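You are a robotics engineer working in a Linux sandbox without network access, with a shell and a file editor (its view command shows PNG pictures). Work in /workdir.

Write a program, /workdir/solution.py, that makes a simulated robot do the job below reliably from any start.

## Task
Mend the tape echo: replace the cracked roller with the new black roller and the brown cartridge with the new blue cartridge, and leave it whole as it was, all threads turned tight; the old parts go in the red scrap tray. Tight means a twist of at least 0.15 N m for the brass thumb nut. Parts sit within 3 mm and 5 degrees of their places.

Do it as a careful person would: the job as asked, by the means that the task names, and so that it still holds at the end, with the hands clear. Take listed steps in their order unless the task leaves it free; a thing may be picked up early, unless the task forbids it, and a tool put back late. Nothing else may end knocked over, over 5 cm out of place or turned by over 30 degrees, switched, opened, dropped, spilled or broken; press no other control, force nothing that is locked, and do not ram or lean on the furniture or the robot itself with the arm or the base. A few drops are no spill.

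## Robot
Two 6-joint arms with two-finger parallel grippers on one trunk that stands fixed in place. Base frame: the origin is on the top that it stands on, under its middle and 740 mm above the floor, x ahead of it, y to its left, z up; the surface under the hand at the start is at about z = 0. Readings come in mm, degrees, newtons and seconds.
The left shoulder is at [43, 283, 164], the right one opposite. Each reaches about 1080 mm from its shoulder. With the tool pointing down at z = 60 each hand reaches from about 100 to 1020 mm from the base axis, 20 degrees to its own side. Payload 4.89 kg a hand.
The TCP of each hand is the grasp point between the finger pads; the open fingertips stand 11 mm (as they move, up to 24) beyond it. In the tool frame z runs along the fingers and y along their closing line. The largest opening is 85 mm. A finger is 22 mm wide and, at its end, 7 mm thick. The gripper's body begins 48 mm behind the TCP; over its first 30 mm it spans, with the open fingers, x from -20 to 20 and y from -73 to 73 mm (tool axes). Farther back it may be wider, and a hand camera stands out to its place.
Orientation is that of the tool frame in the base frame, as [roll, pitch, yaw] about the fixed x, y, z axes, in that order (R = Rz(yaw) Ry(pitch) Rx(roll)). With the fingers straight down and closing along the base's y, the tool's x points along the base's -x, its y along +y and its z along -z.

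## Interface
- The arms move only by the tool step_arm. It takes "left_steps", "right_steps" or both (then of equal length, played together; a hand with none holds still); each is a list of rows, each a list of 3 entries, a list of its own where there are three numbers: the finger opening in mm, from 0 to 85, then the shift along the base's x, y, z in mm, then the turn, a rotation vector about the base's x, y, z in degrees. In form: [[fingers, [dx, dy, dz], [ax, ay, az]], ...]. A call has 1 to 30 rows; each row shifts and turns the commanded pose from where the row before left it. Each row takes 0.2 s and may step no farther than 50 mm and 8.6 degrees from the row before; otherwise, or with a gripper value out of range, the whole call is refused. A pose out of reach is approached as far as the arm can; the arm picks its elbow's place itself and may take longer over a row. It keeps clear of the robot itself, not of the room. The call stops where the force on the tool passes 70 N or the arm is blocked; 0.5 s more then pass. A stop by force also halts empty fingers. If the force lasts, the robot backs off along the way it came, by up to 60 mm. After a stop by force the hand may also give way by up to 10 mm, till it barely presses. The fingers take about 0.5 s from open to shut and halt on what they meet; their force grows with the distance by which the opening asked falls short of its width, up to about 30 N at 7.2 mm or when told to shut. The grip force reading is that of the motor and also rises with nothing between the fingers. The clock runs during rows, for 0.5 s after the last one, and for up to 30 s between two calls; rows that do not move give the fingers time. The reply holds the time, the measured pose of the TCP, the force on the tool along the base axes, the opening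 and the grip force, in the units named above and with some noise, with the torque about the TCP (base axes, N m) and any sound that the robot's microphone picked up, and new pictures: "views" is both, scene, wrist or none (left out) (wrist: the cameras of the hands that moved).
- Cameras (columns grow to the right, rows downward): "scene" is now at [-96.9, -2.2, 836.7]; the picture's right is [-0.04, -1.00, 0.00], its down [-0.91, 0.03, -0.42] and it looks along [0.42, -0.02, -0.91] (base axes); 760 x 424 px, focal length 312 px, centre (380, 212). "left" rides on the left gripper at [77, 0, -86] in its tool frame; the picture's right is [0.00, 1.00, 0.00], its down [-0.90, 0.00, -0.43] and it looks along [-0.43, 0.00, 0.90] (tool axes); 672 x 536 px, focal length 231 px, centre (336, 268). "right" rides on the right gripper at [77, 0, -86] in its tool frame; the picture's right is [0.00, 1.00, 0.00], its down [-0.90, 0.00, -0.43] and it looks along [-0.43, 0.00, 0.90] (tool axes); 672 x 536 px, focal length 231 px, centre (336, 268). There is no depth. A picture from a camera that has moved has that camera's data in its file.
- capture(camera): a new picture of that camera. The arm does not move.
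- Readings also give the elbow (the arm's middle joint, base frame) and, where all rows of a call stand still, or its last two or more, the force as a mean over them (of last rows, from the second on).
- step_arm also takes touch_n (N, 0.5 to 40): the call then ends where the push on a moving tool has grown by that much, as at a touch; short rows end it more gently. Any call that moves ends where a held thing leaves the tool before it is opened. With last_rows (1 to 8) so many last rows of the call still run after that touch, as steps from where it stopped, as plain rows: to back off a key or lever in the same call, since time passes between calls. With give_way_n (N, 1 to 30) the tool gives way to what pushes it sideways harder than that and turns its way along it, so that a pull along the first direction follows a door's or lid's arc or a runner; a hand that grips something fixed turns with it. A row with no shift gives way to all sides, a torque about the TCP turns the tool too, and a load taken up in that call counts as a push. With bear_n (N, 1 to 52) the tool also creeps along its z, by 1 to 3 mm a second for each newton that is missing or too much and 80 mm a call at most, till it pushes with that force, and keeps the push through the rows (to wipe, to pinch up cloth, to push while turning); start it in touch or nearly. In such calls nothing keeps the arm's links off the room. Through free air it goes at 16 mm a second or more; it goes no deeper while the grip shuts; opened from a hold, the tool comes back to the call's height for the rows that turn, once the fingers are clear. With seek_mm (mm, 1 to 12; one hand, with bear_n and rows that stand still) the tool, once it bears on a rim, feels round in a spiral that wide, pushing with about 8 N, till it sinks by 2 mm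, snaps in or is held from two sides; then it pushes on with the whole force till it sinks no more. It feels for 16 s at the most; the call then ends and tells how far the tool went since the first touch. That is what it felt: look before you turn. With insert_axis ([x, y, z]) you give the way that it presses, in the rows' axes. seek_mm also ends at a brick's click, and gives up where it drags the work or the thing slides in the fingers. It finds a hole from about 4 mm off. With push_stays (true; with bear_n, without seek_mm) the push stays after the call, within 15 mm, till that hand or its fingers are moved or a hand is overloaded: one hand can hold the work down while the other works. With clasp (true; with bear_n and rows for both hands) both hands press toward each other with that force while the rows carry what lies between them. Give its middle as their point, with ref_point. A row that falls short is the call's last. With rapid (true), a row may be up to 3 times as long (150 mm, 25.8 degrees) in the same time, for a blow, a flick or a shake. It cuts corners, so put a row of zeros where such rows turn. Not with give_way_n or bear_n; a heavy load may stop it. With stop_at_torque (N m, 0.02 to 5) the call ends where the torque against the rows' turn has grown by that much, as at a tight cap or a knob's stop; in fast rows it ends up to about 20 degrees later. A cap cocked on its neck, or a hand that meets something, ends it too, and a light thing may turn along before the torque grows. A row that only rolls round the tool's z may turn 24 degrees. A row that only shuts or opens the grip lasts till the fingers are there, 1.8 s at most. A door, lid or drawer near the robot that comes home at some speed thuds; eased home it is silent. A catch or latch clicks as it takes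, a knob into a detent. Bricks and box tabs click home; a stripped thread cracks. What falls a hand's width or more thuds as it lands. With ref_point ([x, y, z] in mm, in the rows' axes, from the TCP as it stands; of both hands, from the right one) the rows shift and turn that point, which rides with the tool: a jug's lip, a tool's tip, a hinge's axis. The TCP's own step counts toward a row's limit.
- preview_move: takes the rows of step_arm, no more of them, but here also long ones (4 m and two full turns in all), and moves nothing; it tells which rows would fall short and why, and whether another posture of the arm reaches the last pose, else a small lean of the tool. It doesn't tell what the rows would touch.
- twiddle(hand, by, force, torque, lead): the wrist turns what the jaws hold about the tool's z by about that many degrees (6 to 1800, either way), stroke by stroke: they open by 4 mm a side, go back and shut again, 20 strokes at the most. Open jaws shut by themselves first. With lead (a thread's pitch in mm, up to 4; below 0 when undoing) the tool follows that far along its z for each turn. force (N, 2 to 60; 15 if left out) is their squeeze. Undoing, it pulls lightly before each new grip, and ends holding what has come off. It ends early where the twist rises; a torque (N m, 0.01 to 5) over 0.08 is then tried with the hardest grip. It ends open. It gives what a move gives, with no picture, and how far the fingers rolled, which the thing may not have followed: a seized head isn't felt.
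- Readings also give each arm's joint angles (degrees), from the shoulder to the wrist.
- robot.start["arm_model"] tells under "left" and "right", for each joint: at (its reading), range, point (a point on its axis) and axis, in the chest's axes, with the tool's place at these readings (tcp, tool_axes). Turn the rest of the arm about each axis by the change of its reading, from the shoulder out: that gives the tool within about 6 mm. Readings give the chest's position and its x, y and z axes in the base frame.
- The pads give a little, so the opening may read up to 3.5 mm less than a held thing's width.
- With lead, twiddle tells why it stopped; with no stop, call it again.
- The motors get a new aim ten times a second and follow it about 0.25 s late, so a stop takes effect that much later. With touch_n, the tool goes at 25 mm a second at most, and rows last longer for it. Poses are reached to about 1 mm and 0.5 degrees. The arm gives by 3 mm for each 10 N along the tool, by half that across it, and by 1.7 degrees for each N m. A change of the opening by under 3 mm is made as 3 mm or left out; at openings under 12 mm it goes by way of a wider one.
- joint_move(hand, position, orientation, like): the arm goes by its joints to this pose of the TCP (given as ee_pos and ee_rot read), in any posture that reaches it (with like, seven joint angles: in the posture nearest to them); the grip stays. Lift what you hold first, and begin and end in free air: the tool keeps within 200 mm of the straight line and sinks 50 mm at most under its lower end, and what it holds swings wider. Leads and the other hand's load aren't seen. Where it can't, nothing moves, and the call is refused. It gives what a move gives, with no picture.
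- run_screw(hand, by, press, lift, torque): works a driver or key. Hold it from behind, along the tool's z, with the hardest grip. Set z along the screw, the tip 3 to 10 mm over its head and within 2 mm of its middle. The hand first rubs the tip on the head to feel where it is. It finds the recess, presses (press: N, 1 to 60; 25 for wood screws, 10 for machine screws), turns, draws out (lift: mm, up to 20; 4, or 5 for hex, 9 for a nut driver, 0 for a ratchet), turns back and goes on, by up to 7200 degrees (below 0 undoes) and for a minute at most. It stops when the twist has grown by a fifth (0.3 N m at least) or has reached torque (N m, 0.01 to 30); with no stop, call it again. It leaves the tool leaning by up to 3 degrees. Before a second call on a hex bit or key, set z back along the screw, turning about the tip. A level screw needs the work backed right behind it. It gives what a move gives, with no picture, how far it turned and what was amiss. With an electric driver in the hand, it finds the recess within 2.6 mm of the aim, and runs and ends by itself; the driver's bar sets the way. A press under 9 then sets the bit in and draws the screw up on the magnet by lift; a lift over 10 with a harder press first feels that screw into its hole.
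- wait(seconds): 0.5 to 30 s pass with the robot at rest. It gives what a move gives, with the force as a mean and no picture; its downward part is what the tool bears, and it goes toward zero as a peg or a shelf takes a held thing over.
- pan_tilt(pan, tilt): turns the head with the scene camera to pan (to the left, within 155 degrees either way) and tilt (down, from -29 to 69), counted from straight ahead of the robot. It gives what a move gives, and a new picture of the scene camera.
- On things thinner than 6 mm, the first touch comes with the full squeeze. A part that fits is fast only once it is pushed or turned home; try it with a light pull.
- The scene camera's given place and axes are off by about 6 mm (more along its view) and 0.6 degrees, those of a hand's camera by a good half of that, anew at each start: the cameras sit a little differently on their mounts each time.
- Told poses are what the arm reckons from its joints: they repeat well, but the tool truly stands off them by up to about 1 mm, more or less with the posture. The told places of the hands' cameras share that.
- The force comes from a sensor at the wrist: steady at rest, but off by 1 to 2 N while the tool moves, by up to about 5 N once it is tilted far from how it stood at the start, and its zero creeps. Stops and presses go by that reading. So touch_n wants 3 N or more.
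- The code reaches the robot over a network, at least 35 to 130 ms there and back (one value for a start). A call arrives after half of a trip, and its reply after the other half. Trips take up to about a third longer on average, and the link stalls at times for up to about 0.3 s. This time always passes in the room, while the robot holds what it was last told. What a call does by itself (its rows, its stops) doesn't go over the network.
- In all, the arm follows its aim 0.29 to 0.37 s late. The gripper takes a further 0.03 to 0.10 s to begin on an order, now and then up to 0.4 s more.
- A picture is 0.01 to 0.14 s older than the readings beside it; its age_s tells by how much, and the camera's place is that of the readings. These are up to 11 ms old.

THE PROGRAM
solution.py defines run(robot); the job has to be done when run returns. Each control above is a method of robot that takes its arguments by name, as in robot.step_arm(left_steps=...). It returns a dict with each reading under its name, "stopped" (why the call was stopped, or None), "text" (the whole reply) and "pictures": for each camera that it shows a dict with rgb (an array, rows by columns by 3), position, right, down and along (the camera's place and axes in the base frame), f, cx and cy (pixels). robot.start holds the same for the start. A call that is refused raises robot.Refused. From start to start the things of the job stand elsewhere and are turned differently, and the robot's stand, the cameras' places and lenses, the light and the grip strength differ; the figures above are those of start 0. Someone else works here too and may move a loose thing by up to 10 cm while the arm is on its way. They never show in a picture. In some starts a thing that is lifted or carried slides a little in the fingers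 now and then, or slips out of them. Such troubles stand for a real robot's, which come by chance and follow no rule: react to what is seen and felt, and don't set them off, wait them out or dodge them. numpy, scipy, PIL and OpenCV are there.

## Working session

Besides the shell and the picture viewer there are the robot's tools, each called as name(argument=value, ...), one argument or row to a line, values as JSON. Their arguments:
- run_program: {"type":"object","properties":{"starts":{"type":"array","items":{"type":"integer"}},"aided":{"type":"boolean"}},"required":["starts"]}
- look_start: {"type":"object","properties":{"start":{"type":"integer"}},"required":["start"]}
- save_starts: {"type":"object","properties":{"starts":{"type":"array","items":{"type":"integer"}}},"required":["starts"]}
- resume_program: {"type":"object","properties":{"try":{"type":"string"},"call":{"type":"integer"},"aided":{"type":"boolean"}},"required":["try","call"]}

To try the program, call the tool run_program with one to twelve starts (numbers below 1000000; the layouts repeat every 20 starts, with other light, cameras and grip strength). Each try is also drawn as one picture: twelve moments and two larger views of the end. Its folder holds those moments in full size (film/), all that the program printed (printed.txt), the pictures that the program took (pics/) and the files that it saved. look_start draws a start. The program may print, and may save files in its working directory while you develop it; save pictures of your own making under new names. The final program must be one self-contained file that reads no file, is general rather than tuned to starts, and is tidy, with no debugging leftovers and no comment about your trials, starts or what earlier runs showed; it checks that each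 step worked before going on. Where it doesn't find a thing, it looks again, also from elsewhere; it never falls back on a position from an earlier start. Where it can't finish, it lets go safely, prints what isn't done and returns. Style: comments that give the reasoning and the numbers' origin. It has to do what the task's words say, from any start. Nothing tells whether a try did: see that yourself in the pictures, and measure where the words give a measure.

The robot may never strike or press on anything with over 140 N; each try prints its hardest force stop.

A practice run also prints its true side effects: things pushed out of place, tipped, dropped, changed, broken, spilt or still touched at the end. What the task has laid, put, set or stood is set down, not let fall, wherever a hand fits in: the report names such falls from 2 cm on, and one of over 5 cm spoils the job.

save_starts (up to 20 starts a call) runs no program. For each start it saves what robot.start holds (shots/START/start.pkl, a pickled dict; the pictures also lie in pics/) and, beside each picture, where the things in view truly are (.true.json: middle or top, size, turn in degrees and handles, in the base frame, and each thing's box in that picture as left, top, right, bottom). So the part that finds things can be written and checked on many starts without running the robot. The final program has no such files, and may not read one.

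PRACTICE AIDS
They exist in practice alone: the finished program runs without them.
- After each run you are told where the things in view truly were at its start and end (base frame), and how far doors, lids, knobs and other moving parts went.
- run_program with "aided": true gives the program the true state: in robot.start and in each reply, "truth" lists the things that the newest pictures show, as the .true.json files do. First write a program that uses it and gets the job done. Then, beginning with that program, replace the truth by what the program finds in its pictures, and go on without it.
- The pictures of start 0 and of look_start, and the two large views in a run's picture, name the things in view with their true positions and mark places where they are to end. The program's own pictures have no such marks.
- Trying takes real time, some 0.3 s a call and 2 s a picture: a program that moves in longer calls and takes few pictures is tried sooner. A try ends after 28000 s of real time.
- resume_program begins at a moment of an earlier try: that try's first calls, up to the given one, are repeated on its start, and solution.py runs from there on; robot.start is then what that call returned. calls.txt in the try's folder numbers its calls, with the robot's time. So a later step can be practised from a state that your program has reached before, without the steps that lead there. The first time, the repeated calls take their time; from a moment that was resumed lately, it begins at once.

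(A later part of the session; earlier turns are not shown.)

```bash
cd /workdir; cat src/f_bench.py src/m_arm.py
```

```text
# ---------------------------------------------------------------------------------------------
# The bench: what stands where on the table
# ---------------------------------------------------------------------------------------------

CELL = 4.  # mm; the maps cover all that the working arm can reach in front of the robot
CELLS = np.stack(np.meshgrid(np.arange(0, 900, CELL), np.arange(-700, 800, CELL), [0.], indexing='ij'), -1)[:, :, 0]


def cell_of(points):
    index = np.round((np.asarray(points)[..., :2] - CELLS[0, 0, :2]) / CELL).astype(int)
    return tuple(np.moveaxis(np.clip(index, 0, np.array(CELLS.shape[:2]) - 1), -1, 0))


def disc(radius):
    size = 2 * int(np.ceil(radius / CELL)) + 1
    return cv2.getStructuringElement(cv2.MORPH_ELLIPSE, (size, size))


def seen_from_above(view, layer, z, solids=()):
    """A layer of a picture laid out on the map at height z, and the cells that are in view."""
    points = CELLS + z * Z
    return view.pick(layer, view.project(points)), view.sees(points.reshape(-1, 3), solids).reshape(CELLS.shape[:2])


def best_rectangle(score, half_x, half_y):
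    """The pose on the map of the rectangle that scores highest against the band round it."""
    best = -np.inf, None
    reach = np.arange(-30, 31) * CELL
    offsets = np.stack(np.meshgrid(reach, reach, [0.], indexing='ij'), -1)[:, :, 0]
    for yaw in range(-90, 90, 6):
        out = (abs(carry(turn(Z, -yaw), offsets)[..., :2]) - (half_x, half_y)).max(2)
        inside, band = (out < 0) & (out > -20), (out > 2) & (out < 18)
        fits = cv2.filter2D(score, -1, inside / inside.sum() - band / band.sum())
        cell = np.unravel_index(fits.argmax(), fits.shape)
        best = max(best, (fits[cell], standing(CELLS[cell], yaw)), key=lambda pair: pair[0])
    return best


FLAT = [6, 6, 0.01, 0.01, 0.01, 5]  # slack of a thing that stands on the table
FREE = [5, 5, 5, 12, 12, 10]  # of a part that may lie any way
CERTAIN, LIKELY = 0.75, 0.5  # likenesses


class Bench:
    def __init__(self):
        self.echo = self.tray = self.board = None
        self.nuts = [Part(f'{side} thumb nut', NUT, (28, y, 124.15)) for side, y in (('left', 85), ('right', -85))]
        self.cover, self.cap = Part('cover', COVER, (28, 0, 127.4)), Part('red cap', CAP, (11, -38, 102))
        self.rollers = [Part(name, kind, (11, -38, 89.5))
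                        for name, kind in zip(('cracked roller', 'new roller'), ROLLERS)]
        self.cartridges = [Part(name, kind, (28, 32, 90))
                           for name, kind in zip(('brown cartridge', 'blue cartridge'), CARTRIDGES)]
        self.parts = [*self.nuts, self.cover, self.cap, *self.rollers, *self.cartridges]
        self.wood = np.zeros(4)  # the table's tint
        self.bare = np.zeros(CELLS.shape[:2], bool)  # where the table is known to be empty
        self.clutter = np.full(CELLS.shape[:2], 280, np.float32)  # how high unknown things may stand

    def seat(self, part):
        return self.echo @ part.seat

    def solids(self, but=None):
        fixed = [(self.echo, ECHO), (self.tray, TRAY), (self.board, BOARD)]
        loose = [(part.pose, part.kind.shape) for part in self.parts if part is not but]
        return [solid for solid in fixed + loose if solid[0] is not None]

    def heights(self, but=None, clutter=True):
        """A map of the highest thing over each cell."""
        corners = [carry(pose, list(itertools.product(*box.T))) for pose, shape in self.solids(but) for box in shape]
        heights = np.zeros_like(self.clutter)
        for box in sorted(corners, key=lambda box: box[:, 2].max()):
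            cv2.fillConvexPoly(heights, cv2.convexHull(np.c_[cell_of(box)[::-1]].astype(np.int32)), box[:, 2].max())
        return np.maximum(heights, self.clutter) if clutter else heights

    def painted(self, view, paint):
        if paint not in view.masks:
            view.masks[paint] = paint(*np.moveaxis(view.tint - self.wood, 2, 0)).astype(np.float32)
        return view.masks[paint]

    def spots(self, view, kind):
        """The middles of the patches in a picture that have the paint and about the size of a kind."""
        mask = cv2.morphologyEx(self.painted(view, kind.paint).astype(np.uint8), cv2.MORPH_CLOSE, np.ones((3, 3)))
        _, _, stats, middles = cv2.connectedComponentsWithStats(mask)
        found = []
        for area, middle in zip(stats[1:, cv2.CC_STAT_AREA], middles[1:]):
            depth = carry(inv(view.pose), view.at_height(middle, 10))[2]
            if area > 5 and 0.12 < area * (depth / view.f / kind.width) ** 2 < 6:
                found.append(middle)
        return found

    def read_wood(self, view):
        """Bare wood makes up most of what lies within easy reach."""
        tint, seen = seen_from_above(view, view.tint, 0)
        near = (abs(CELLS[..., 0] - 300) < 150) & (abs(CELLS[..., 1]) < 550)
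        self.wood = np.median(tint[seen & near], axis=0) * (1, 1, 1, 0)

    def find_echo(self, views):
        """Two brass spots as far apart as the studs suggest a pose; the edges decide."""
        best = 0.3, None
        left, right = (nut.seat[:3, 3] for nut in self.nuts)
        for view in views:
            spots = [view.at_height(spot, left[2]) for spot in self.spots(view, NUT)]
            for a, b in itertools.permutations(spots, 2):
                if abs(norm(a - b) - norm(left - right)) < 12:
                    yaw = np.degrees(np.arctan2(*(a - b)[1::-1])) - 90
                    guess = standing((a + b) / 2, yaw) @ shift(*-(left + right) / 2)
                    pose, found = self.fit_closed_echo([view], guess, FLAT, (5, 4, 3, 2, 2))
                    best = max(best, (found, pose), key=lambda pair: pair[0])
        self.echo = best[1]
        return self.echo is not None

    def fit_closed_echo(self, views, guess, slack, reaches, mount_slack=None):
        model = joined(deck_edges, placed(cover_marks, self.cover.seat))
        lid = [(guess @ self.cover.seat, COVER.shape[1:])]
        return fit(views, model, guess, slack, reaches, lid, mount_slack)

    def from_above(self, views, layer_of, z):
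        """A layer of these pictures on the map at height z: the mean of those that see each cell."""
        layers, seen = zip(*[seen_from_above(view, layer_of(view), z, self.solids()) for view in views])
        return (np.sum(np.multiply(layers, seen), 0) / np.maximum(np.sum(seen, 0), 1)).astype(np.float32)

    def find_tray(self, views):
        self.tray = None
        fits, guess = best_rectangle(self.from_above(views, lambda view: self.painted(view, scarlet), 20), 60, 75)
        if fits > 0.4:
            self.tray = fit(views, tray_edges, guess, FLAT, (4, 3, 2, 2), self.solids())[0]
        return self.tray is not None

    def find_board(self, views):
        """The board is wood too, but paler and less red than the table."""
        def pale(red, yellow, light, shade):
            return (red < -0.09) & (red > -0.3) & (yellow > -0.13) & (light > 0)

        self.board = None
        fits, guess = best_rectangle(self.from_above(views, lambda view: self.painted(view, pale), 8), 50, 75)
        if fits > 0.25:
            self.board = fit(views, board_edges, guess, FLAT, (4, 3, 2, 2), self.solids())[0]

    def map_table(self, views):
        """Mark the bare table, and how high the rest may stand.

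        Glare and shadows move with the camera, so one picture with wood in it clears a cell.
        Whatever else is there (a leaflet, a cloth) may rise as steeply as the leaflet does, 70
        degrees, from its near edge to the leaflet's height.
        """
        bare, seen = np.zeros((2, *CELLS.shape[:2]), bool)
        for view in views:
            is_wood, in_view = seen_from_above(view, self.painted(view, wood), 0, self.solids())
            bare, seen = bare | (in_view & (is_wood > 0.5)), seen | in_view
        known = cv2.dilate((self.heights(clutter=False) > 0).astype(np.uint8), disc(14)) > 0
        strange = seen & ~bare & ~known & (CELLS[..., 0] > 200)
        strange = cv2.morphologyEx(strange.astype(np.uint8), cv2.MORPH_OPEN, disc(8))
        strange = cv2.morphologyEx(strange, cv2.MORPH_CLOSE, disc(24))
        self.bare, self.clutter = bare & (strange == 0), np.zeros_like(self.clutter)
        for row in range(1, len(strange)):
            self.clutter[row] = np.minimum(self.clutter[row - 1] + 2.75 * CELL, 280) * strange[row]

    def paint_share(self, views, part, points):
        """For each row of points, how many show the part's paint in the pictures that see them."""
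        flat, painted, seen = points.reshape(-1, 3), 0, 0
        for view in views:
            in_view = view.sees(flat, self.solids(part))
            painted += in_view * view.pick(self.painted(view, part.kind.paint), view.project(points)).ravel()
            seen += in_view
        painted, seen = (count.reshape(points.shape[:2]).sum(1) for count in (painted, seen))
        return painted / np.maximum(seen, 1.5 * points.shape[1])

    def suspects(self, views, part, near):
        """Points where a part might rest, going by its paint; the likeliest first."""
        kind, found = part.kind, []
        ground = self.heights(part, clutter=False)
        highest = cv2.dilate(ground, disc(100 if kind is COVER else kind.width / 2)) + kind.foot + 16
        on_table = cv2.dilate((self.bare | (ground > 0)).astype(np.uint8), disc(44)) > 0
        decoys = [other.pose[:3, 3] for other in self.parts if other.pose is not None and other is not part]
        decoys += list(carry(self.echo, CONTROLS))
        patch = circle(ORIGIN, 0.36 * kind.width, ANY, 10)[:, :3]
        for view in views:
            for spot in self.spots(view, kind):
                points = np.array([view.at_height(spot, z) for z in np.arange(kind.foot - 2, 200, 3)])
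                cells = cell_of(points)
                points = points[on_table[cells] & (points[:, 2] < highest[cells]) & view.sees(points, self.solids(part))]
                if len(points):
                    shares = self.paint_share(views, part, points[:, None] + patch)
                    best = points[shares > shares.max() - 0.02].mean(0)
                    found.append((shares.max() - norm((best - near)[:2]) / 1500, best))
        chosen = []
        for _, point in sorted(found, key=lambda pair: -pair[0]):
            if all(norm((point - other)[:2]) > 14 for other in chosen + decoys):
                chosen.append(point)
        return chosen

    def refit(self, views, part, guess, slack, reaches=(5, 4, 3, 2, 2, 1.5)):
        """Fit a part to the pictures. Returns how like it they are, by edges and paint, and the pose."""
        kind = part.kind
        pose, found = fit(views, kind.edges, guess, slack, reaches, self.solids(part))
        core = carry(pose, 0.7 * kind.points[norm(kind.points, axis=1) < kind.width])
        return found * min(1, 0.4 + 2 * self.paint_share(views, part, core[None])[0]), pose

    def settle(self, views, part, guess):
        """Fit a part freely; if it comes out nearly level, lying flat is the likelier."""
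        likeness, pose = self.refit(views, part, guess, FREE)
        if part.kind.two_sided and tilt(pose) > 90:
            pose = pose @ turn(X, 180)
        if min(tilt(pose), 180 - tilt(pose)) < 16:
            level = shift(*pose[:3, 3]) @ inv(tipped(pose[:3, 2] * np.sign(pose[2, 2]))) @ shift(*-pose[:3, 3]) @ pose
            flat = self.refit(views, part, level, [4, 4, 4, 0.01, 0.01, 4], (3, 2, 2, 1.5))
            if flat[0] > likeness - 0.07:
                return flat
        return likeness, pose

    def identify(self, views, part, guess):
        """The likeness and pose of a part near the guess: as guessed, on its seat, or lying any way."""
        def starts():
            yield guess
            if norm((self.seat(part) - guess)[:2, 3]) < 20:
                yield from (raised(self.seat(part), up) for up in (0, 5))
            for point in self.suspects(views, part, guess[:3, 3])[:3]:
                yield from (shift(*point) @ attitude for attitude in part.kind.attitudes())

        best = 0, guess
        for start in starts():
            best = max(best, self.settle(views, part, start), key=lambda pair: pair[0])
            if best[0] > CERTAIN:
                break
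        return best


# ---------------------------------------------------------------------------------------------
# An arm: where it can go, and moving it
# ---------------------------------------------------------------------------------------------

class Setback(Exception):
    """A step did not work out; it may be tried again."""


class Lost(Setback):
    """A part was looked for everywhere and not found."""


def lean_and_yaw(tool):
    """Split a tool's orientation into its lean from straight down (rotation vector) and its yaw."""
    lean = tipped(-tool[:3, 2])
    return untwist(lean)[3:], heading(inv(lean) @ tool @ inv(DOWN))


class Arm:
    LINK_RADIUS = 58  # of the wrist's housings and the forearm
    WRIST_ROLL = 165  # of the 175 degrees that the last joint has either way

    def __init__(self, robot, side):
        self.robot, self.side, self.reply = robot, side, robot.start
        model, chest = robot.start['arm_model'][side], shift(*robot.start['chest position'])
        chest[:3, :3] = np.array(robot.start['chest axes']).T
        self.driven = [i for i, axis in enumerate(model['axis']) if norm(axis) > 0.5]
        self.axes = unit(np.array(model['axis'])[self.driven] @ chest[:3, :3].T)
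        self.pivots = carry(chest, model['point'])[self.driven]
        self.rest, self.limits = np.array(model['at'])[self.driven], np.array(model['range'])[self.driven]
        self.rest_tool = shift(*model['tcp'])
        self.rest_tool[:3, :3] = Rotation.from_matrix(np.array(model['tool_axes']).T).as_matrix()
        self.rest_tool = chest @ self.rest_tool
        self.base = self.pivots[0] * (1, 1, 0)
        self.aim, self.grip = self.pose, 85.
        self.mount = np.eye(4)  # how the camera truly sits, against its told place

    def read(self, name):
        return np.array(self.reply[f'{self.side}_{name}'], float)

    @property
    def pose(self):
        pose = shift(*self.read('ee_pos'))
        pose[:3, :3] = Rotation.from_euler('xyz', self.read('ee_rot'), degrees=True).as_matrix()
        return pose

    @property
    def joints(self):
        return self.read('joint angles')[self.driven]

    def radius(self, point):
        return norm((point - self.base)[..., :2], axis=-1)

    def forward(self, joints):
        """The tool's pose and the joints' pivots and axes at these angles."""
        turns = Rotation.from_rotvec(self.axes * (joints - self.rest)[:, None], degrees=True).as_matrix()
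        chain, pivots, axes = np.eye(4), [], []
        for rotation, pivot, axis in zip(turns, self.pivots, self.axes):
            pivots.append(carry(chain, pivot))
            axes.append(chain[:3, :3] @ axis)
            link = shift(*(pivot - rotation @ pivot))
            link[:3, :3] = rotation
            chain = chain @ link
        return chain @ self.rest_tool, np.array(pivots), np.array(axes)

    def solve(self, tool):
        """Joint angles for a tool pose, in the posture that the arm started in, or None."""
        joints = self.rest.copy()
        here, there = (pose[:3, 3] - self.base for pose in (self.rest_tool, tool))
        swing = np.degrees(np.arctan2(np.cross(here, there)[2], here[:2] @ there[:2]))
        joints[0] += swing * self.axes[0, 2]
        joints[5] += wrap(lean_and_yaw(tool)[1] - lean_and_yaw(self.forward(joints)[0])[1]) * self.axes[5, 2]
        for _ in range(25):
            pose, pivots, axes = self.forward(joints)
            error = np.r_[tool[:3, 3] - pose[:3, 3], untwist(tool @ inv(pose))[3:]]
            if norm(error) < 0.3:
                joints[5] = wrap(joints[5])
                inside = ((joints > self.limits[:, 0] + 5) & (joints < self.limits[:, 1] - 5)).all()
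                straight_wrist = abs(np.sin(np.radians(joints[4]))) < 0.3
                return joints if inside and not straight_wrist and abs(joints[5]) < self.WRIST_ROLL else None
            slope = np.c_[np.radians(np.cross(axes, pose[:3, 3] - pivots)), axes].T
            step = np.linalg.solve(slope.T @ slope + 1e-3 * np.eye(6), slope.T @ error)
            joints += step / max(1, abs(step).max() / 25)
        return None

    def posture(self, tool):
        """As solve, but None also where the hand or the wrist would come too near the arm's own base."""
        if self.radius(tool[:3, 3]) < 170 or self.radius(carry(tool, -220 * Z)) < 250:
            return None
        return self.solve(tool)

    def link_points(self, joints):
        """Points along the middle of the forearm and the wrist."""
        tool, pivots, _ = self.forward(joints)
        wrist = pivots[5] - 100 * tool[:3, 2]
        chain = [pivots[2], pivots[3], pivots[4], wrist, pivots[5] - 30 * tool[:3, 2]]
        return np.vstack([np.linspace(a, b, int(norm(b - a) / 30) + 2) for a, b in zip(chain, chain[1:])])

    def line(self, start, end, pace, turn_pace=8., berth=260.):
        """Poses from start to end, pace mm apart at most.

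        The yaw goes the way round that keeps the last joint inside its range, and the path bends
        round the arm's own base at the distance berth.
        """
        (lean_a, yaw_a), (lean_b, yaw_b) = lean_and_yaw(start), lean_and_yaw(end)
        yaw = wrap(yaw_b - yaw_a)
        if abs(yaw) > 1 or norm(end[:3, 3] - start[:3, 3]) > 60:
            first, last = self.joints if start is self.aim else self.solve(start), self.solve(end)
            if first is not None and last is not None:
                needed = (last[5] - first[5]) * self.axes[5, 2] + (last[0] - first[0]) * self.axes[0, 2]
                yaw += 360 * round((needed - yaw) / 360)
        only_roll = np.allclose(start[:3, 2:], end[:3, 2:], atol=0.02)
        count = int(max(1, np.ceil(norm(end[:3, 3] - start[:3, 3]) / pace),
                        np.ceil((abs(yaw) + norm(lean_b - lean_a)) / (16 if only_roll else turn_pace))))
        nearest = min(berth, self.radius(start[:3, 3]), self.radius(end[:3, 3]))
        poses = []
        for t in np.arange(1, count + 1) / count:
            point = start[:3, 3] + t * (end[:3, 3] - start[:3, 3])
            point[:2] += (point - self.base)[:2] * max(0, nearest / self.radius(point) - 1)
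            poses.append(shift(*point) @ turn(lean_a + t * (lean_b - lean_a), 1) @ turn(Z, yaw_a + t * yaw) @ DOWN)
        return poses

    def rows(self, poses, grips=None):
        """Rows through these poses, and the aim after them.

        The robot keeps one decimal of each step, so every step is rounded here and the next one
        makes up for it.
        """
        aim, rows = self.aim.copy(), []
        for pose, grip in zip(poses, grips or itertools.repeat(self.grip)):
            step = np.round(pose[:3, 3] - aim[:3, 3], 1)
            spin = np.round(untwist(pose @ inv(aim))[3:], 1)
            aim[:3, 3] += step
            aim[:3, :3] = turn(spin, 1)[:3, :3] @ aim[:3, :3]
            rows.append([float(grip), step.tolist(), spin.tolist()])
        return rows, aim

    def can_follow(self, poses):
        """Ask the robot whether the arm gets through these poses without meeting itself."""
        poses = poses[::-1][::len(poses) // 30 + 1][::-1]
        try:
            text = self.robot.preview_move(**{f'{self.side}_steps': self.rows(poses)[0]})['text']
        except self.robot.Refused:
            return False
        return 'fall short' not in text

    def run(self, poses, grips=None, **options):
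        """Follow the poses, one a row. Returns why the robot stopped, or None."""
        for i in range(0, len(poses), 30):
            rows, aim = self.rows(poses[i:i + 30], grips and grips[i:i + 30])
            self.reply = self.robot.step_arm(**{f'{self.side}_steps': rows}, **options)
            self.aim, self.grip = aim, rows[-1][0]
            short = 'out of reach' in self.reply['text']
            if self.reply['stopped'] or short or 'bear_n' in options:
                self.aim = self.pose
            if self.reply['stopped'] or short:
                return self.reply['stopped'] or 'out of reach'
        return None

    def follow(self, poses, grips=None):
        """Follow poses through free air; any stop is a setback."""
        stopped = self.run(poses, grips)
        if stopped:
            raise Setback(stopped)
        # In free air the tool rests within 0.6 mm of its aim; beyond that my reckoning is off.
        if norm(self.pose[:3, 3] - self.aim[:3, 3]) > 1.2 and norm(self.read('contact_force')) < 3:
            self.aim = self.pose

    def go(self, goal, pace=40.):
        self.follow(self.line(self.aim, goal, pace) + [goal])

    def fingers(self, opening):
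        self.run([self.aim] * 3, [opening] * 3)
        return float(self.read('width'))

    def twiddle(self, **options):
        self.reply = self.robot.twiddle(hand=self.side, **options)
        self.aim, self.grip = self.pose, min(85., round(float(self.read('width'))))
        return self.reply['text']

    def look(self):
        picture = self.robot.capture(camera=self.side)['pictures'][self.side]
        return View(picture, self.mount, [(self.pose, hand_shape(self.read('width')))])
```

```bash
cd /workdir; cat src/n_hand.py
```

```text
# ---------------------------------------------------------------------------------------------
# The working hand: getting about, finding a part, taking it and setting it down
# ---------------------------------------------------------------------------------------------

class Hand:
    HOVER = 40  # mm back along the tool from where it grips
    # Places from which the hand's camera sees all that the arm can reach: from high up, and nearer.
    HIGH = (430, 400, 500, 0), (430, 120, 500, 0), (350, -100, 490, -50)
    LOW = (400, 560, 300, 30), (450, 330, 300, 0), (280, 200, 300, 0), (420, 0, 300, 0), (220, -120, 300, -90), (
        380, -260, 300, -45)

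    def __init__(self, robot):
        self.robot, self.arm, self.bench = robot, Arm(robot, 'left'), Bench()
        self.held = None  # the part between the fingers
        self.hold = np.eye(4)  # its pose in the tool frame

    # ----- getting about

    def bulk(self, opening=None):
        """Points all over the hand and what it holds, in the tool frame."""
        points = hull_points(hand_shape(self.arm.read('width') if opening is None else opening), 11)
        return np.vstack([points, carry(self.hold, self.held.kind.points)]) if self.held else points

    def ceiling(self):
        """A map of the height that is safe to pass at.

        A load goes low, so that it would not fall far; the empty hand keeps well clear. Both pass
        over a part (21 mm at most) that someone may have moved.
        """
        heights = cv2.dilate(self.bench.heights(self.held), disc(18))
        return np.maximum(heights, 20) + (12 if self.held else 22)

    @staticmethod
    def rise_needed(tool, bulk, ceiling):
        points = carry(tool, bulk)
        return (ceiling[cell_of(points)] - points[:, 2]).max()

    def cleared(self, tool):
        return raised(tool, max(0, self.rise_needed(tool, self.bulk(85), self.ceiling())))

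    def route(self, goal, opening=None):
        """Poses that take the tool up, over all that is in the way, and down to the goal."""
        start, ceiling = self.arm.aim, self.ceiling()
        bulk = np.vstack([self.bulk(), self.bulk(opening)])
        berth = 340 if self.held is self.bench.cover else 260
        poses = np.array([start] + self.arm.line(start, goal, 10, 4, berth))
        if self.held:
            poses[:, 2, 3] = min(start[2, 3], goal[2, 3])
        lowest = poses[:, 2, 3] + [max(0, self.rise_needed(pose, bulk, ceiling)) for pose in poses]
        lowest[0] = max(lowest[0], start[2, 3])
        # Ramps in place of steps, as the arm lags and would cut corners.
        steps = [untwist(inv(a) @ b)[3:] for a, b in zip(poses, poses[1:])]
        along = np.r_[0, np.cumsum(norm(np.diff(poses[:, :2, 3], axis=0), axis=1) + norm(steps, axis=1))]
        poses[:, 2, 3] = (lowest - 1.5 * abs(along - along[:, None])).max(1)
        pace = 28 if self.held else 45
        path = self.arm.line(start, poses[0], pace) + [poses[0]] if poses[0, 2, 3] > start[2, 3] + 1 else [poses[0]]
        for pose, following in zip(poses[1:], poses[2:]):
            step = untwist(inv(path[-1]) @ following)
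            if norm(step[:3]) > pace or norm(step[3:]) > 8.3:
                path.append(pose)
        path += [poses[-1]] * 2
        return path + self.arm.line(poses[-1], goal, pace) + [goal] if poses[-1, 2, 3] > goal[2, 3] + 0.1 else path

    def travel(self, goal, opening=None):
        """Go to the goal. The fingers change their opening only once they have risen clear."""
        path = self.route(goal, opening)
        rising = sum(norm(pose[:2, 3] - path[0][:2, 3]) < 0.5 for pose in path[:len(path) // 2])
        later = self.arm.grip if opening is None else opening
        self.arm.follow(path, [self.arm.grip] * rising + [later] * (len(path) - rising))

    def has_room(self, tool, openings, part, margin):
        """Whether the hand and the arm fit in at this pose, with the part itself left out."""
        points = carry(tool, np.vstack([hull_points(hand_shape(opening), 7) for opening in openings]))
        if points[:, 2].min() < min(margin, 0.8) or (self.bench.clutter[cell_of(points)] > points[:, 2] + 25).any():
            return False
        if clearance(points, self.bench.solids(part)) < margin:
            return False
        joints = self.arm.posture(tool)
        if joints is None:
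            return False
        links, heights = self.arm.link_points(joints), cv2.dilate(self.bench.heights(part), disc(Arm.LINK_RADIUS))
        return (links[:, 2] - heights[cell_of(links)]).min() > Arm.LINK_RADIUS

    def feel(self, goal, force=5., expected=0., pace=4.):
        """Go straight to the goal, or as far as a touch. Returns the distance that was left.

        The force reading is noisy in motion, so a touch that comes earlier than expected mm from
        the goal counts only if it comes again at the same place.
        """
        way, left = unit(goal[:3, 3] - self.arm.aim[:3, 3]), np.inf
        for _ in range(4):
            stopped = self.arm.run(self.arm.line(self.arm.aim, goal, pace), touch_n=force)
            if stopped and 'force on the tool changed' not in stopped:
                raise Setback(stopped)
            before, left = left, (goal[:3, 3] - self.arm.pose[:3, 3]) @ way
            if not stopped or left < expected or before - left < 0.7:
                break
        return left

    # ----- finding a part

    def viewpoints(self, point, part, height):
        """Two tool poses from which the camera sees a point from near by and from different sides."""
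        ceiling, bulk, options = self.ceiling(), self.bulk(85), []
        ring = point + circle(ORIGIN, part.kind.width / 2, ANY, 8)[:, :3]
        now = lean_and_yaw(self.arm.aim)[1]
        for yaw, ahead in itertools.product(range(-180, 180, 30), (0, 70)):
            tool = standing(point, yaw) @ shift(ahead, 0, height + ahead) @ DOWN
            tool = raised(tool, max(0, self.rise_needed(tool, bulk, ceiling)))
            eye = carry(tool, CAMERA)
            unseen = hidden(ring, eye, self.bench.solids(part) + [(tool, hand_shape(85))]).mean()
            options.append((norm(eye - point) + 300 * unseen + 0.15 * abs(wrap(yaw - now)) + 0.2 * abs(yaw), eye, tool))
        chosen = []
        for _, eye, tool in sorted(options, key=lambda option: option[0]):
            if all(norm(eye - carry(other, CAMERA)) > 70 for other in chosen) and self.arm.posture(tool) is not None:
                chosen.append(tool)
            if len(chosen) == 2:
                break
        return chosen

    def look_from(self, tool):
        self.travel(tool, None if self.held else 85)
        return self.arm.look()

    def inspect(self, part, guess):
        """Look closely for a part round the guess. Returns whether its pose is now known."""
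        for _ in range(3):
            height = 90 if part.kind is COVER else 65
            views = [self.look_from(tool) for tool in self.viewpoints(guess[:3, 3], part, height)]
            if len(views) < 2:
                return False
            likeness, pose = self.bench.identify(views, part, guess)
            note('inspect', part.name, likeness, pose)
            if likeness < LIKELY:
                return False
            if norm(pose[:3, 3] - guess[:3, 3]) < 35:
                part.pose = pose
                return True
            guess = pose
        return False

    def overview(self, places):
        """Pictures from these places (x, y, z, yaw), each raised as far as is needed."""
        return [self.look_from(self.cleared(standing(place[:3], place[3]) @ DOWN)) for place in places]

    def search(self, part, views, near):
        return any(self.inspect(part, shift(*point)) for point in self.bench.suspects(views, part, near[:3, 3])[:4])

    def locate(self, part):
        """Find a part: where it was last, else wherever its paint shows from higher up."""
        last, part.pose = part.pose, None
        if last is not None and self.inspect(part, last):
            return
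        for places in (self.HIGH, self.LOW):
            if self.search(part, self.overview(places), self.bench.echo if last is None else last):
                return
        raise Lost(f'the {part.name} is not to be seen')

    def confirm(self, part):
        """Make sure with one more picture that a part still lies as found."""
        likeness, pose = self.bench.refit([self.arm.look()], part, part.pose, [2, 2, 0.05, 0.1, 0.1, 2], (3, 2, 1.5))
        note('confirm', part.name, likeness, pose)
        if likeness < 0.4:
            raise Setback(f'the {part.name} has moved')
        part.pose = pose

    # ----- taking a part

    def grip_at(self, part, grip, width):
        """The opening with which the hand gets to this grip, and the tool's pose, or None."""
        for spare, lift in itertools.product((14, 9), (0, 1, 2)):
            tool = part.pose @ grip @ shift(z=-lift)
            if self.has_room(tool, (width, width + spare), part, 0.8):
                hover = tool @ shift(z=-self.HOVER)
                if not self.has_room(hover, (width + spare,), part, 3):
                    return None
                reachable = self.arm.can_follow(self.route(hover, width + spare) + [tool])
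                return (grip @ shift(z=-lift), width, width + spare) if reachable else None
        return None

    def working_grip(self, part):
        """A grip from straight above on a part that stands upright, or None."""
        if tilt(part.pose) > 5:
            return None
        kind, yaw = part.kind, heading(part.pose)
        wanted = heading(self.bench.echo) - yaw if kind.is_round else 0 if abs(yaw) < 90 else 180
        for spin in sorted(range(-180, 180, 15 if kind.is_round else 180), key=abs):
            found = self.grip_at(part, kind.grip(wanted + spin), kind.width)
            if found:
                return found
        return None

    def righting_grip(self, part):
        """The grip that brings a part nearest to upright when it is set down again, or None.

        The hand may lean by 50 degrees to take and by 30 to set down, so a part on its side needs
        one such move and one that lies upside down needs two.
        """
        kind, options = part.kind, []
        spins = range(0, 360, 15 if kind.is_round or kind is COVER else 90)
        for spin, pitch in itertools.product(spins, range(-180, 180, 10)):
            tool = part.pose @ kind.grip(spin, pitch)
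            lean, askew = angle(tool[:3, 2], -Z), abs(90 - angle(tool[:3, 1], Z))
            if lean < 52:
                cost = lean + askew + abs(pitch) + 3 * max(0, abs(pitch) - 30) + 0.05 * abs(lean_and_yaw(tool)[1])
                options.append((cost, spin, pitch, lean))
        for _, spin, pitch, lean in sorted(options)[:150]:
            low_side = np.sign((part.pose @ kind.grip(spin, pitch) @ DOWN)[2, 0])
            for depth, side in ((None, 0), (kind.depth - 2, 3), (1, 5), (1, 7)):
                found = self.grip_at(part, kind.grip(spin, pitch, depth, low_side * side), kind.span(spin))
                if found:
                    return found
        return None

    def grasp(self, part, grip, width, opening):
        """Close the fingers on a part, looking at it twice more on the way."""
        self.travel(part.pose @ grip @ shift(z=-self.HOVER), opening)
        self.confirm(part)
        self.arm.go(part.pose @ grip @ shift(z=-self.HOVER + 8))
        short = self.feel(part.pose @ grip, 6, 2)
        if short > 3.5:
            raise Setback(f'the fingers met something above the {part.name}')
        if short > 0.9:
            self.arm.go(self.arm.pose @ shift(z=-1.5))
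        self.confirm(part)
        self.close_on(part, width)

    def close_on(self, part, width):
        if not -4.5 < self.arm.fingers(0) - width < 3.5:
            self.arm.fingers(min(85, width + 14))
            raise Setback(f'the fingers missed the {part.name}')
        # The pads centre the part and square it up; its frame is spun to face the hand.
        hold = inv(self.arm.pose) @ part.pose
        spin = heading(inv(hold) @ inv(DOWN)) if tilt(part.pose) < 60 else 0
        hold = hold @ turn(Z, spin if part.kind.is_round else 180 * round(spin / 180))
        hold[1, 3] = 0
        self.held, self.hold = part, hold

    def draw(self, distance, force=25.):
        """Lift the held part slowly along its own axis, off whatever it sits on or in."""
        axis = (self.arm.aim @ self.hold)[:3, 2] if tilt(self.arm.aim @ self.hold) < 5 else Z
        if self.feel(shift(*distance * axis) @ self.arm.aim, force) > 4:
            raise Setback(f'the {self.held.name} is stuck')

    def check_hold(self, view):
        """Measure how the held part sits: it can slide along the pads, and swivel between them."""
        part, tool = self.held, self.arm.pose
        results = []
        for swivel in (0, -12, 12):
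            guess = tool @ shift(*self.hold[:3, 3]) @ turn(Y, swivel) @ shift(*-self.hold[:3, 3]) @ self.hold
            spin = 3 if part.kind is COVER else 0.3
            results.append(fit([view], part.kind.edges, guess, [3, 0.5, 2, 0.5, 8, spin], (4, 3, 2, 2, 1.5, 1.5)))
        pose, found = max(results, key=lambda result: result[1] + 0.05 * (result is results[0]))
        note('hold', part.name, found, pose, untwist(inv(tool @ self.hold) @ pose))
        if found > 0.4:
            self.hold = inv(tool) @ pose

    # ----- setting a part down

    def landing(self, room, level, margin):
        """The tool's pose that sets the held part down, near by, on a map of the free room round each cell."""
        part, here = self.held, self.arm.pose @ self.hold
        lean = -untwist(tipped((DOWN @ self.hold)[:3, 2]))[3:]
        attitude = turn(lean * min(1, 30 / max(norm(lean), 1e-6)), 1) @ DOWN
        attitude = shift(*-(attitude @ self.hold)[:3, 3] * (1, 1, 0)) @ attitude
        attitude = raised(attitude, level - carry(attitude, self.bulk())[:, 2].min())
        load = carry(attitude @ self.hold, part.kind.points)
        width, now = self.arm.read('width'), lean_and_yaw(self.arm.aim)[1]
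        places = CELLS[::2, ::2][room[::2, ::2] > margin + part.kind.width / 2]
        options = []
        for yaw in range(-180, 180, 15):
            outline = cv2.convexHull(carry(turn(Z, yaw), load)[:, :2].astype(np.float32))[:, 0]
            outline = np.vstack([t * outline + (1 - t) * np.roll(outline, 1, 0) for t in np.arange(0, 1, 0.125)])
            free = room[cell_of(places[:, None, :2] + outline)].min(1)
            cost = norm((places - here[:3, 3])[:, :2], axis=1) + 0.4 * abs(wrap(yaw - now)) + 0.4 * abs(yaw)
            cost -= 3 * np.minimum(free, 2 * margin)
            options += [(c, yaw, tuple(place)) for c, place in zip(cost[free > margin], places[free > margin])]
        for _, yaw, place in sorted(options)[:3000:3]:
            tool = standing(place, yaw) @ attitude
            if self.has_room(raised(tool, 5), (width + 16,), part, 3) and self.arm.can_follow(self.route(tool)):
                return tool
        return None

    def set_down(self, tool):
        """Lower the held part till it is felt to stand, and let go."""
        self.travel(raised(tool, 16))
        short = self.feel(raised(tool, -6), 4, 9)
        if short > 6 + 12:
            raise Setback(f'something is in the way of the {self.held.name}')
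        self.let_go()

    def let_go(self):
        part = self.held
        part.pose = self.arm.pose @ self.hold
        self.held = None
        self.arm.fingers(min(85, round(float(self.arm.read('width'))) + 12))
        self.arm.go(self.arm.aim @ shift(z=-self.HOVER), pace=15)

    def park(self):
        """Set the held part down on the bare table, with room for the fingers round it."""
        bench, is_cover = self.bench, self.held.kind is COVER
        empty = bench.bare & (bench.heights(self.held) == 0) & (CELLS[..., 0] > 130)
        empty &= (self.arm.radius(CELLS) > 225) & (norm(CELLS - self.arm.base * (1, -1, 1), axis=2) > 225)
        room = cv2.distanceTransform(empty.astype(np.uint8), cv2.DIST_L2, 5) * CELL
        for margin in (14, 6) if is_cover else (35, 20):
            tool = self.landing(room, 0, margin)
            if tool is not None:
                return self.set_down(tool)
        raise Setback(f'there is no room for the {self.held.name}')

    def take(self, part):
        """Get a part that has just been located into the working grip; if it lies badly, move it first."""
        for _ in range(5):
            grip = self.working_grip(part)
            if grip:
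                return self.grasp(part, *grip)
            grip = self.righting_grip(part)
            if not grip:
                raise Setback(f'the fingers cannot get at the {part.name}')
            self.grasp(part, *grip)
            self.draw(15)
            self.park()
            self.locate(part)
        raise Setback(f'the {part.name} does not stay upright')
```

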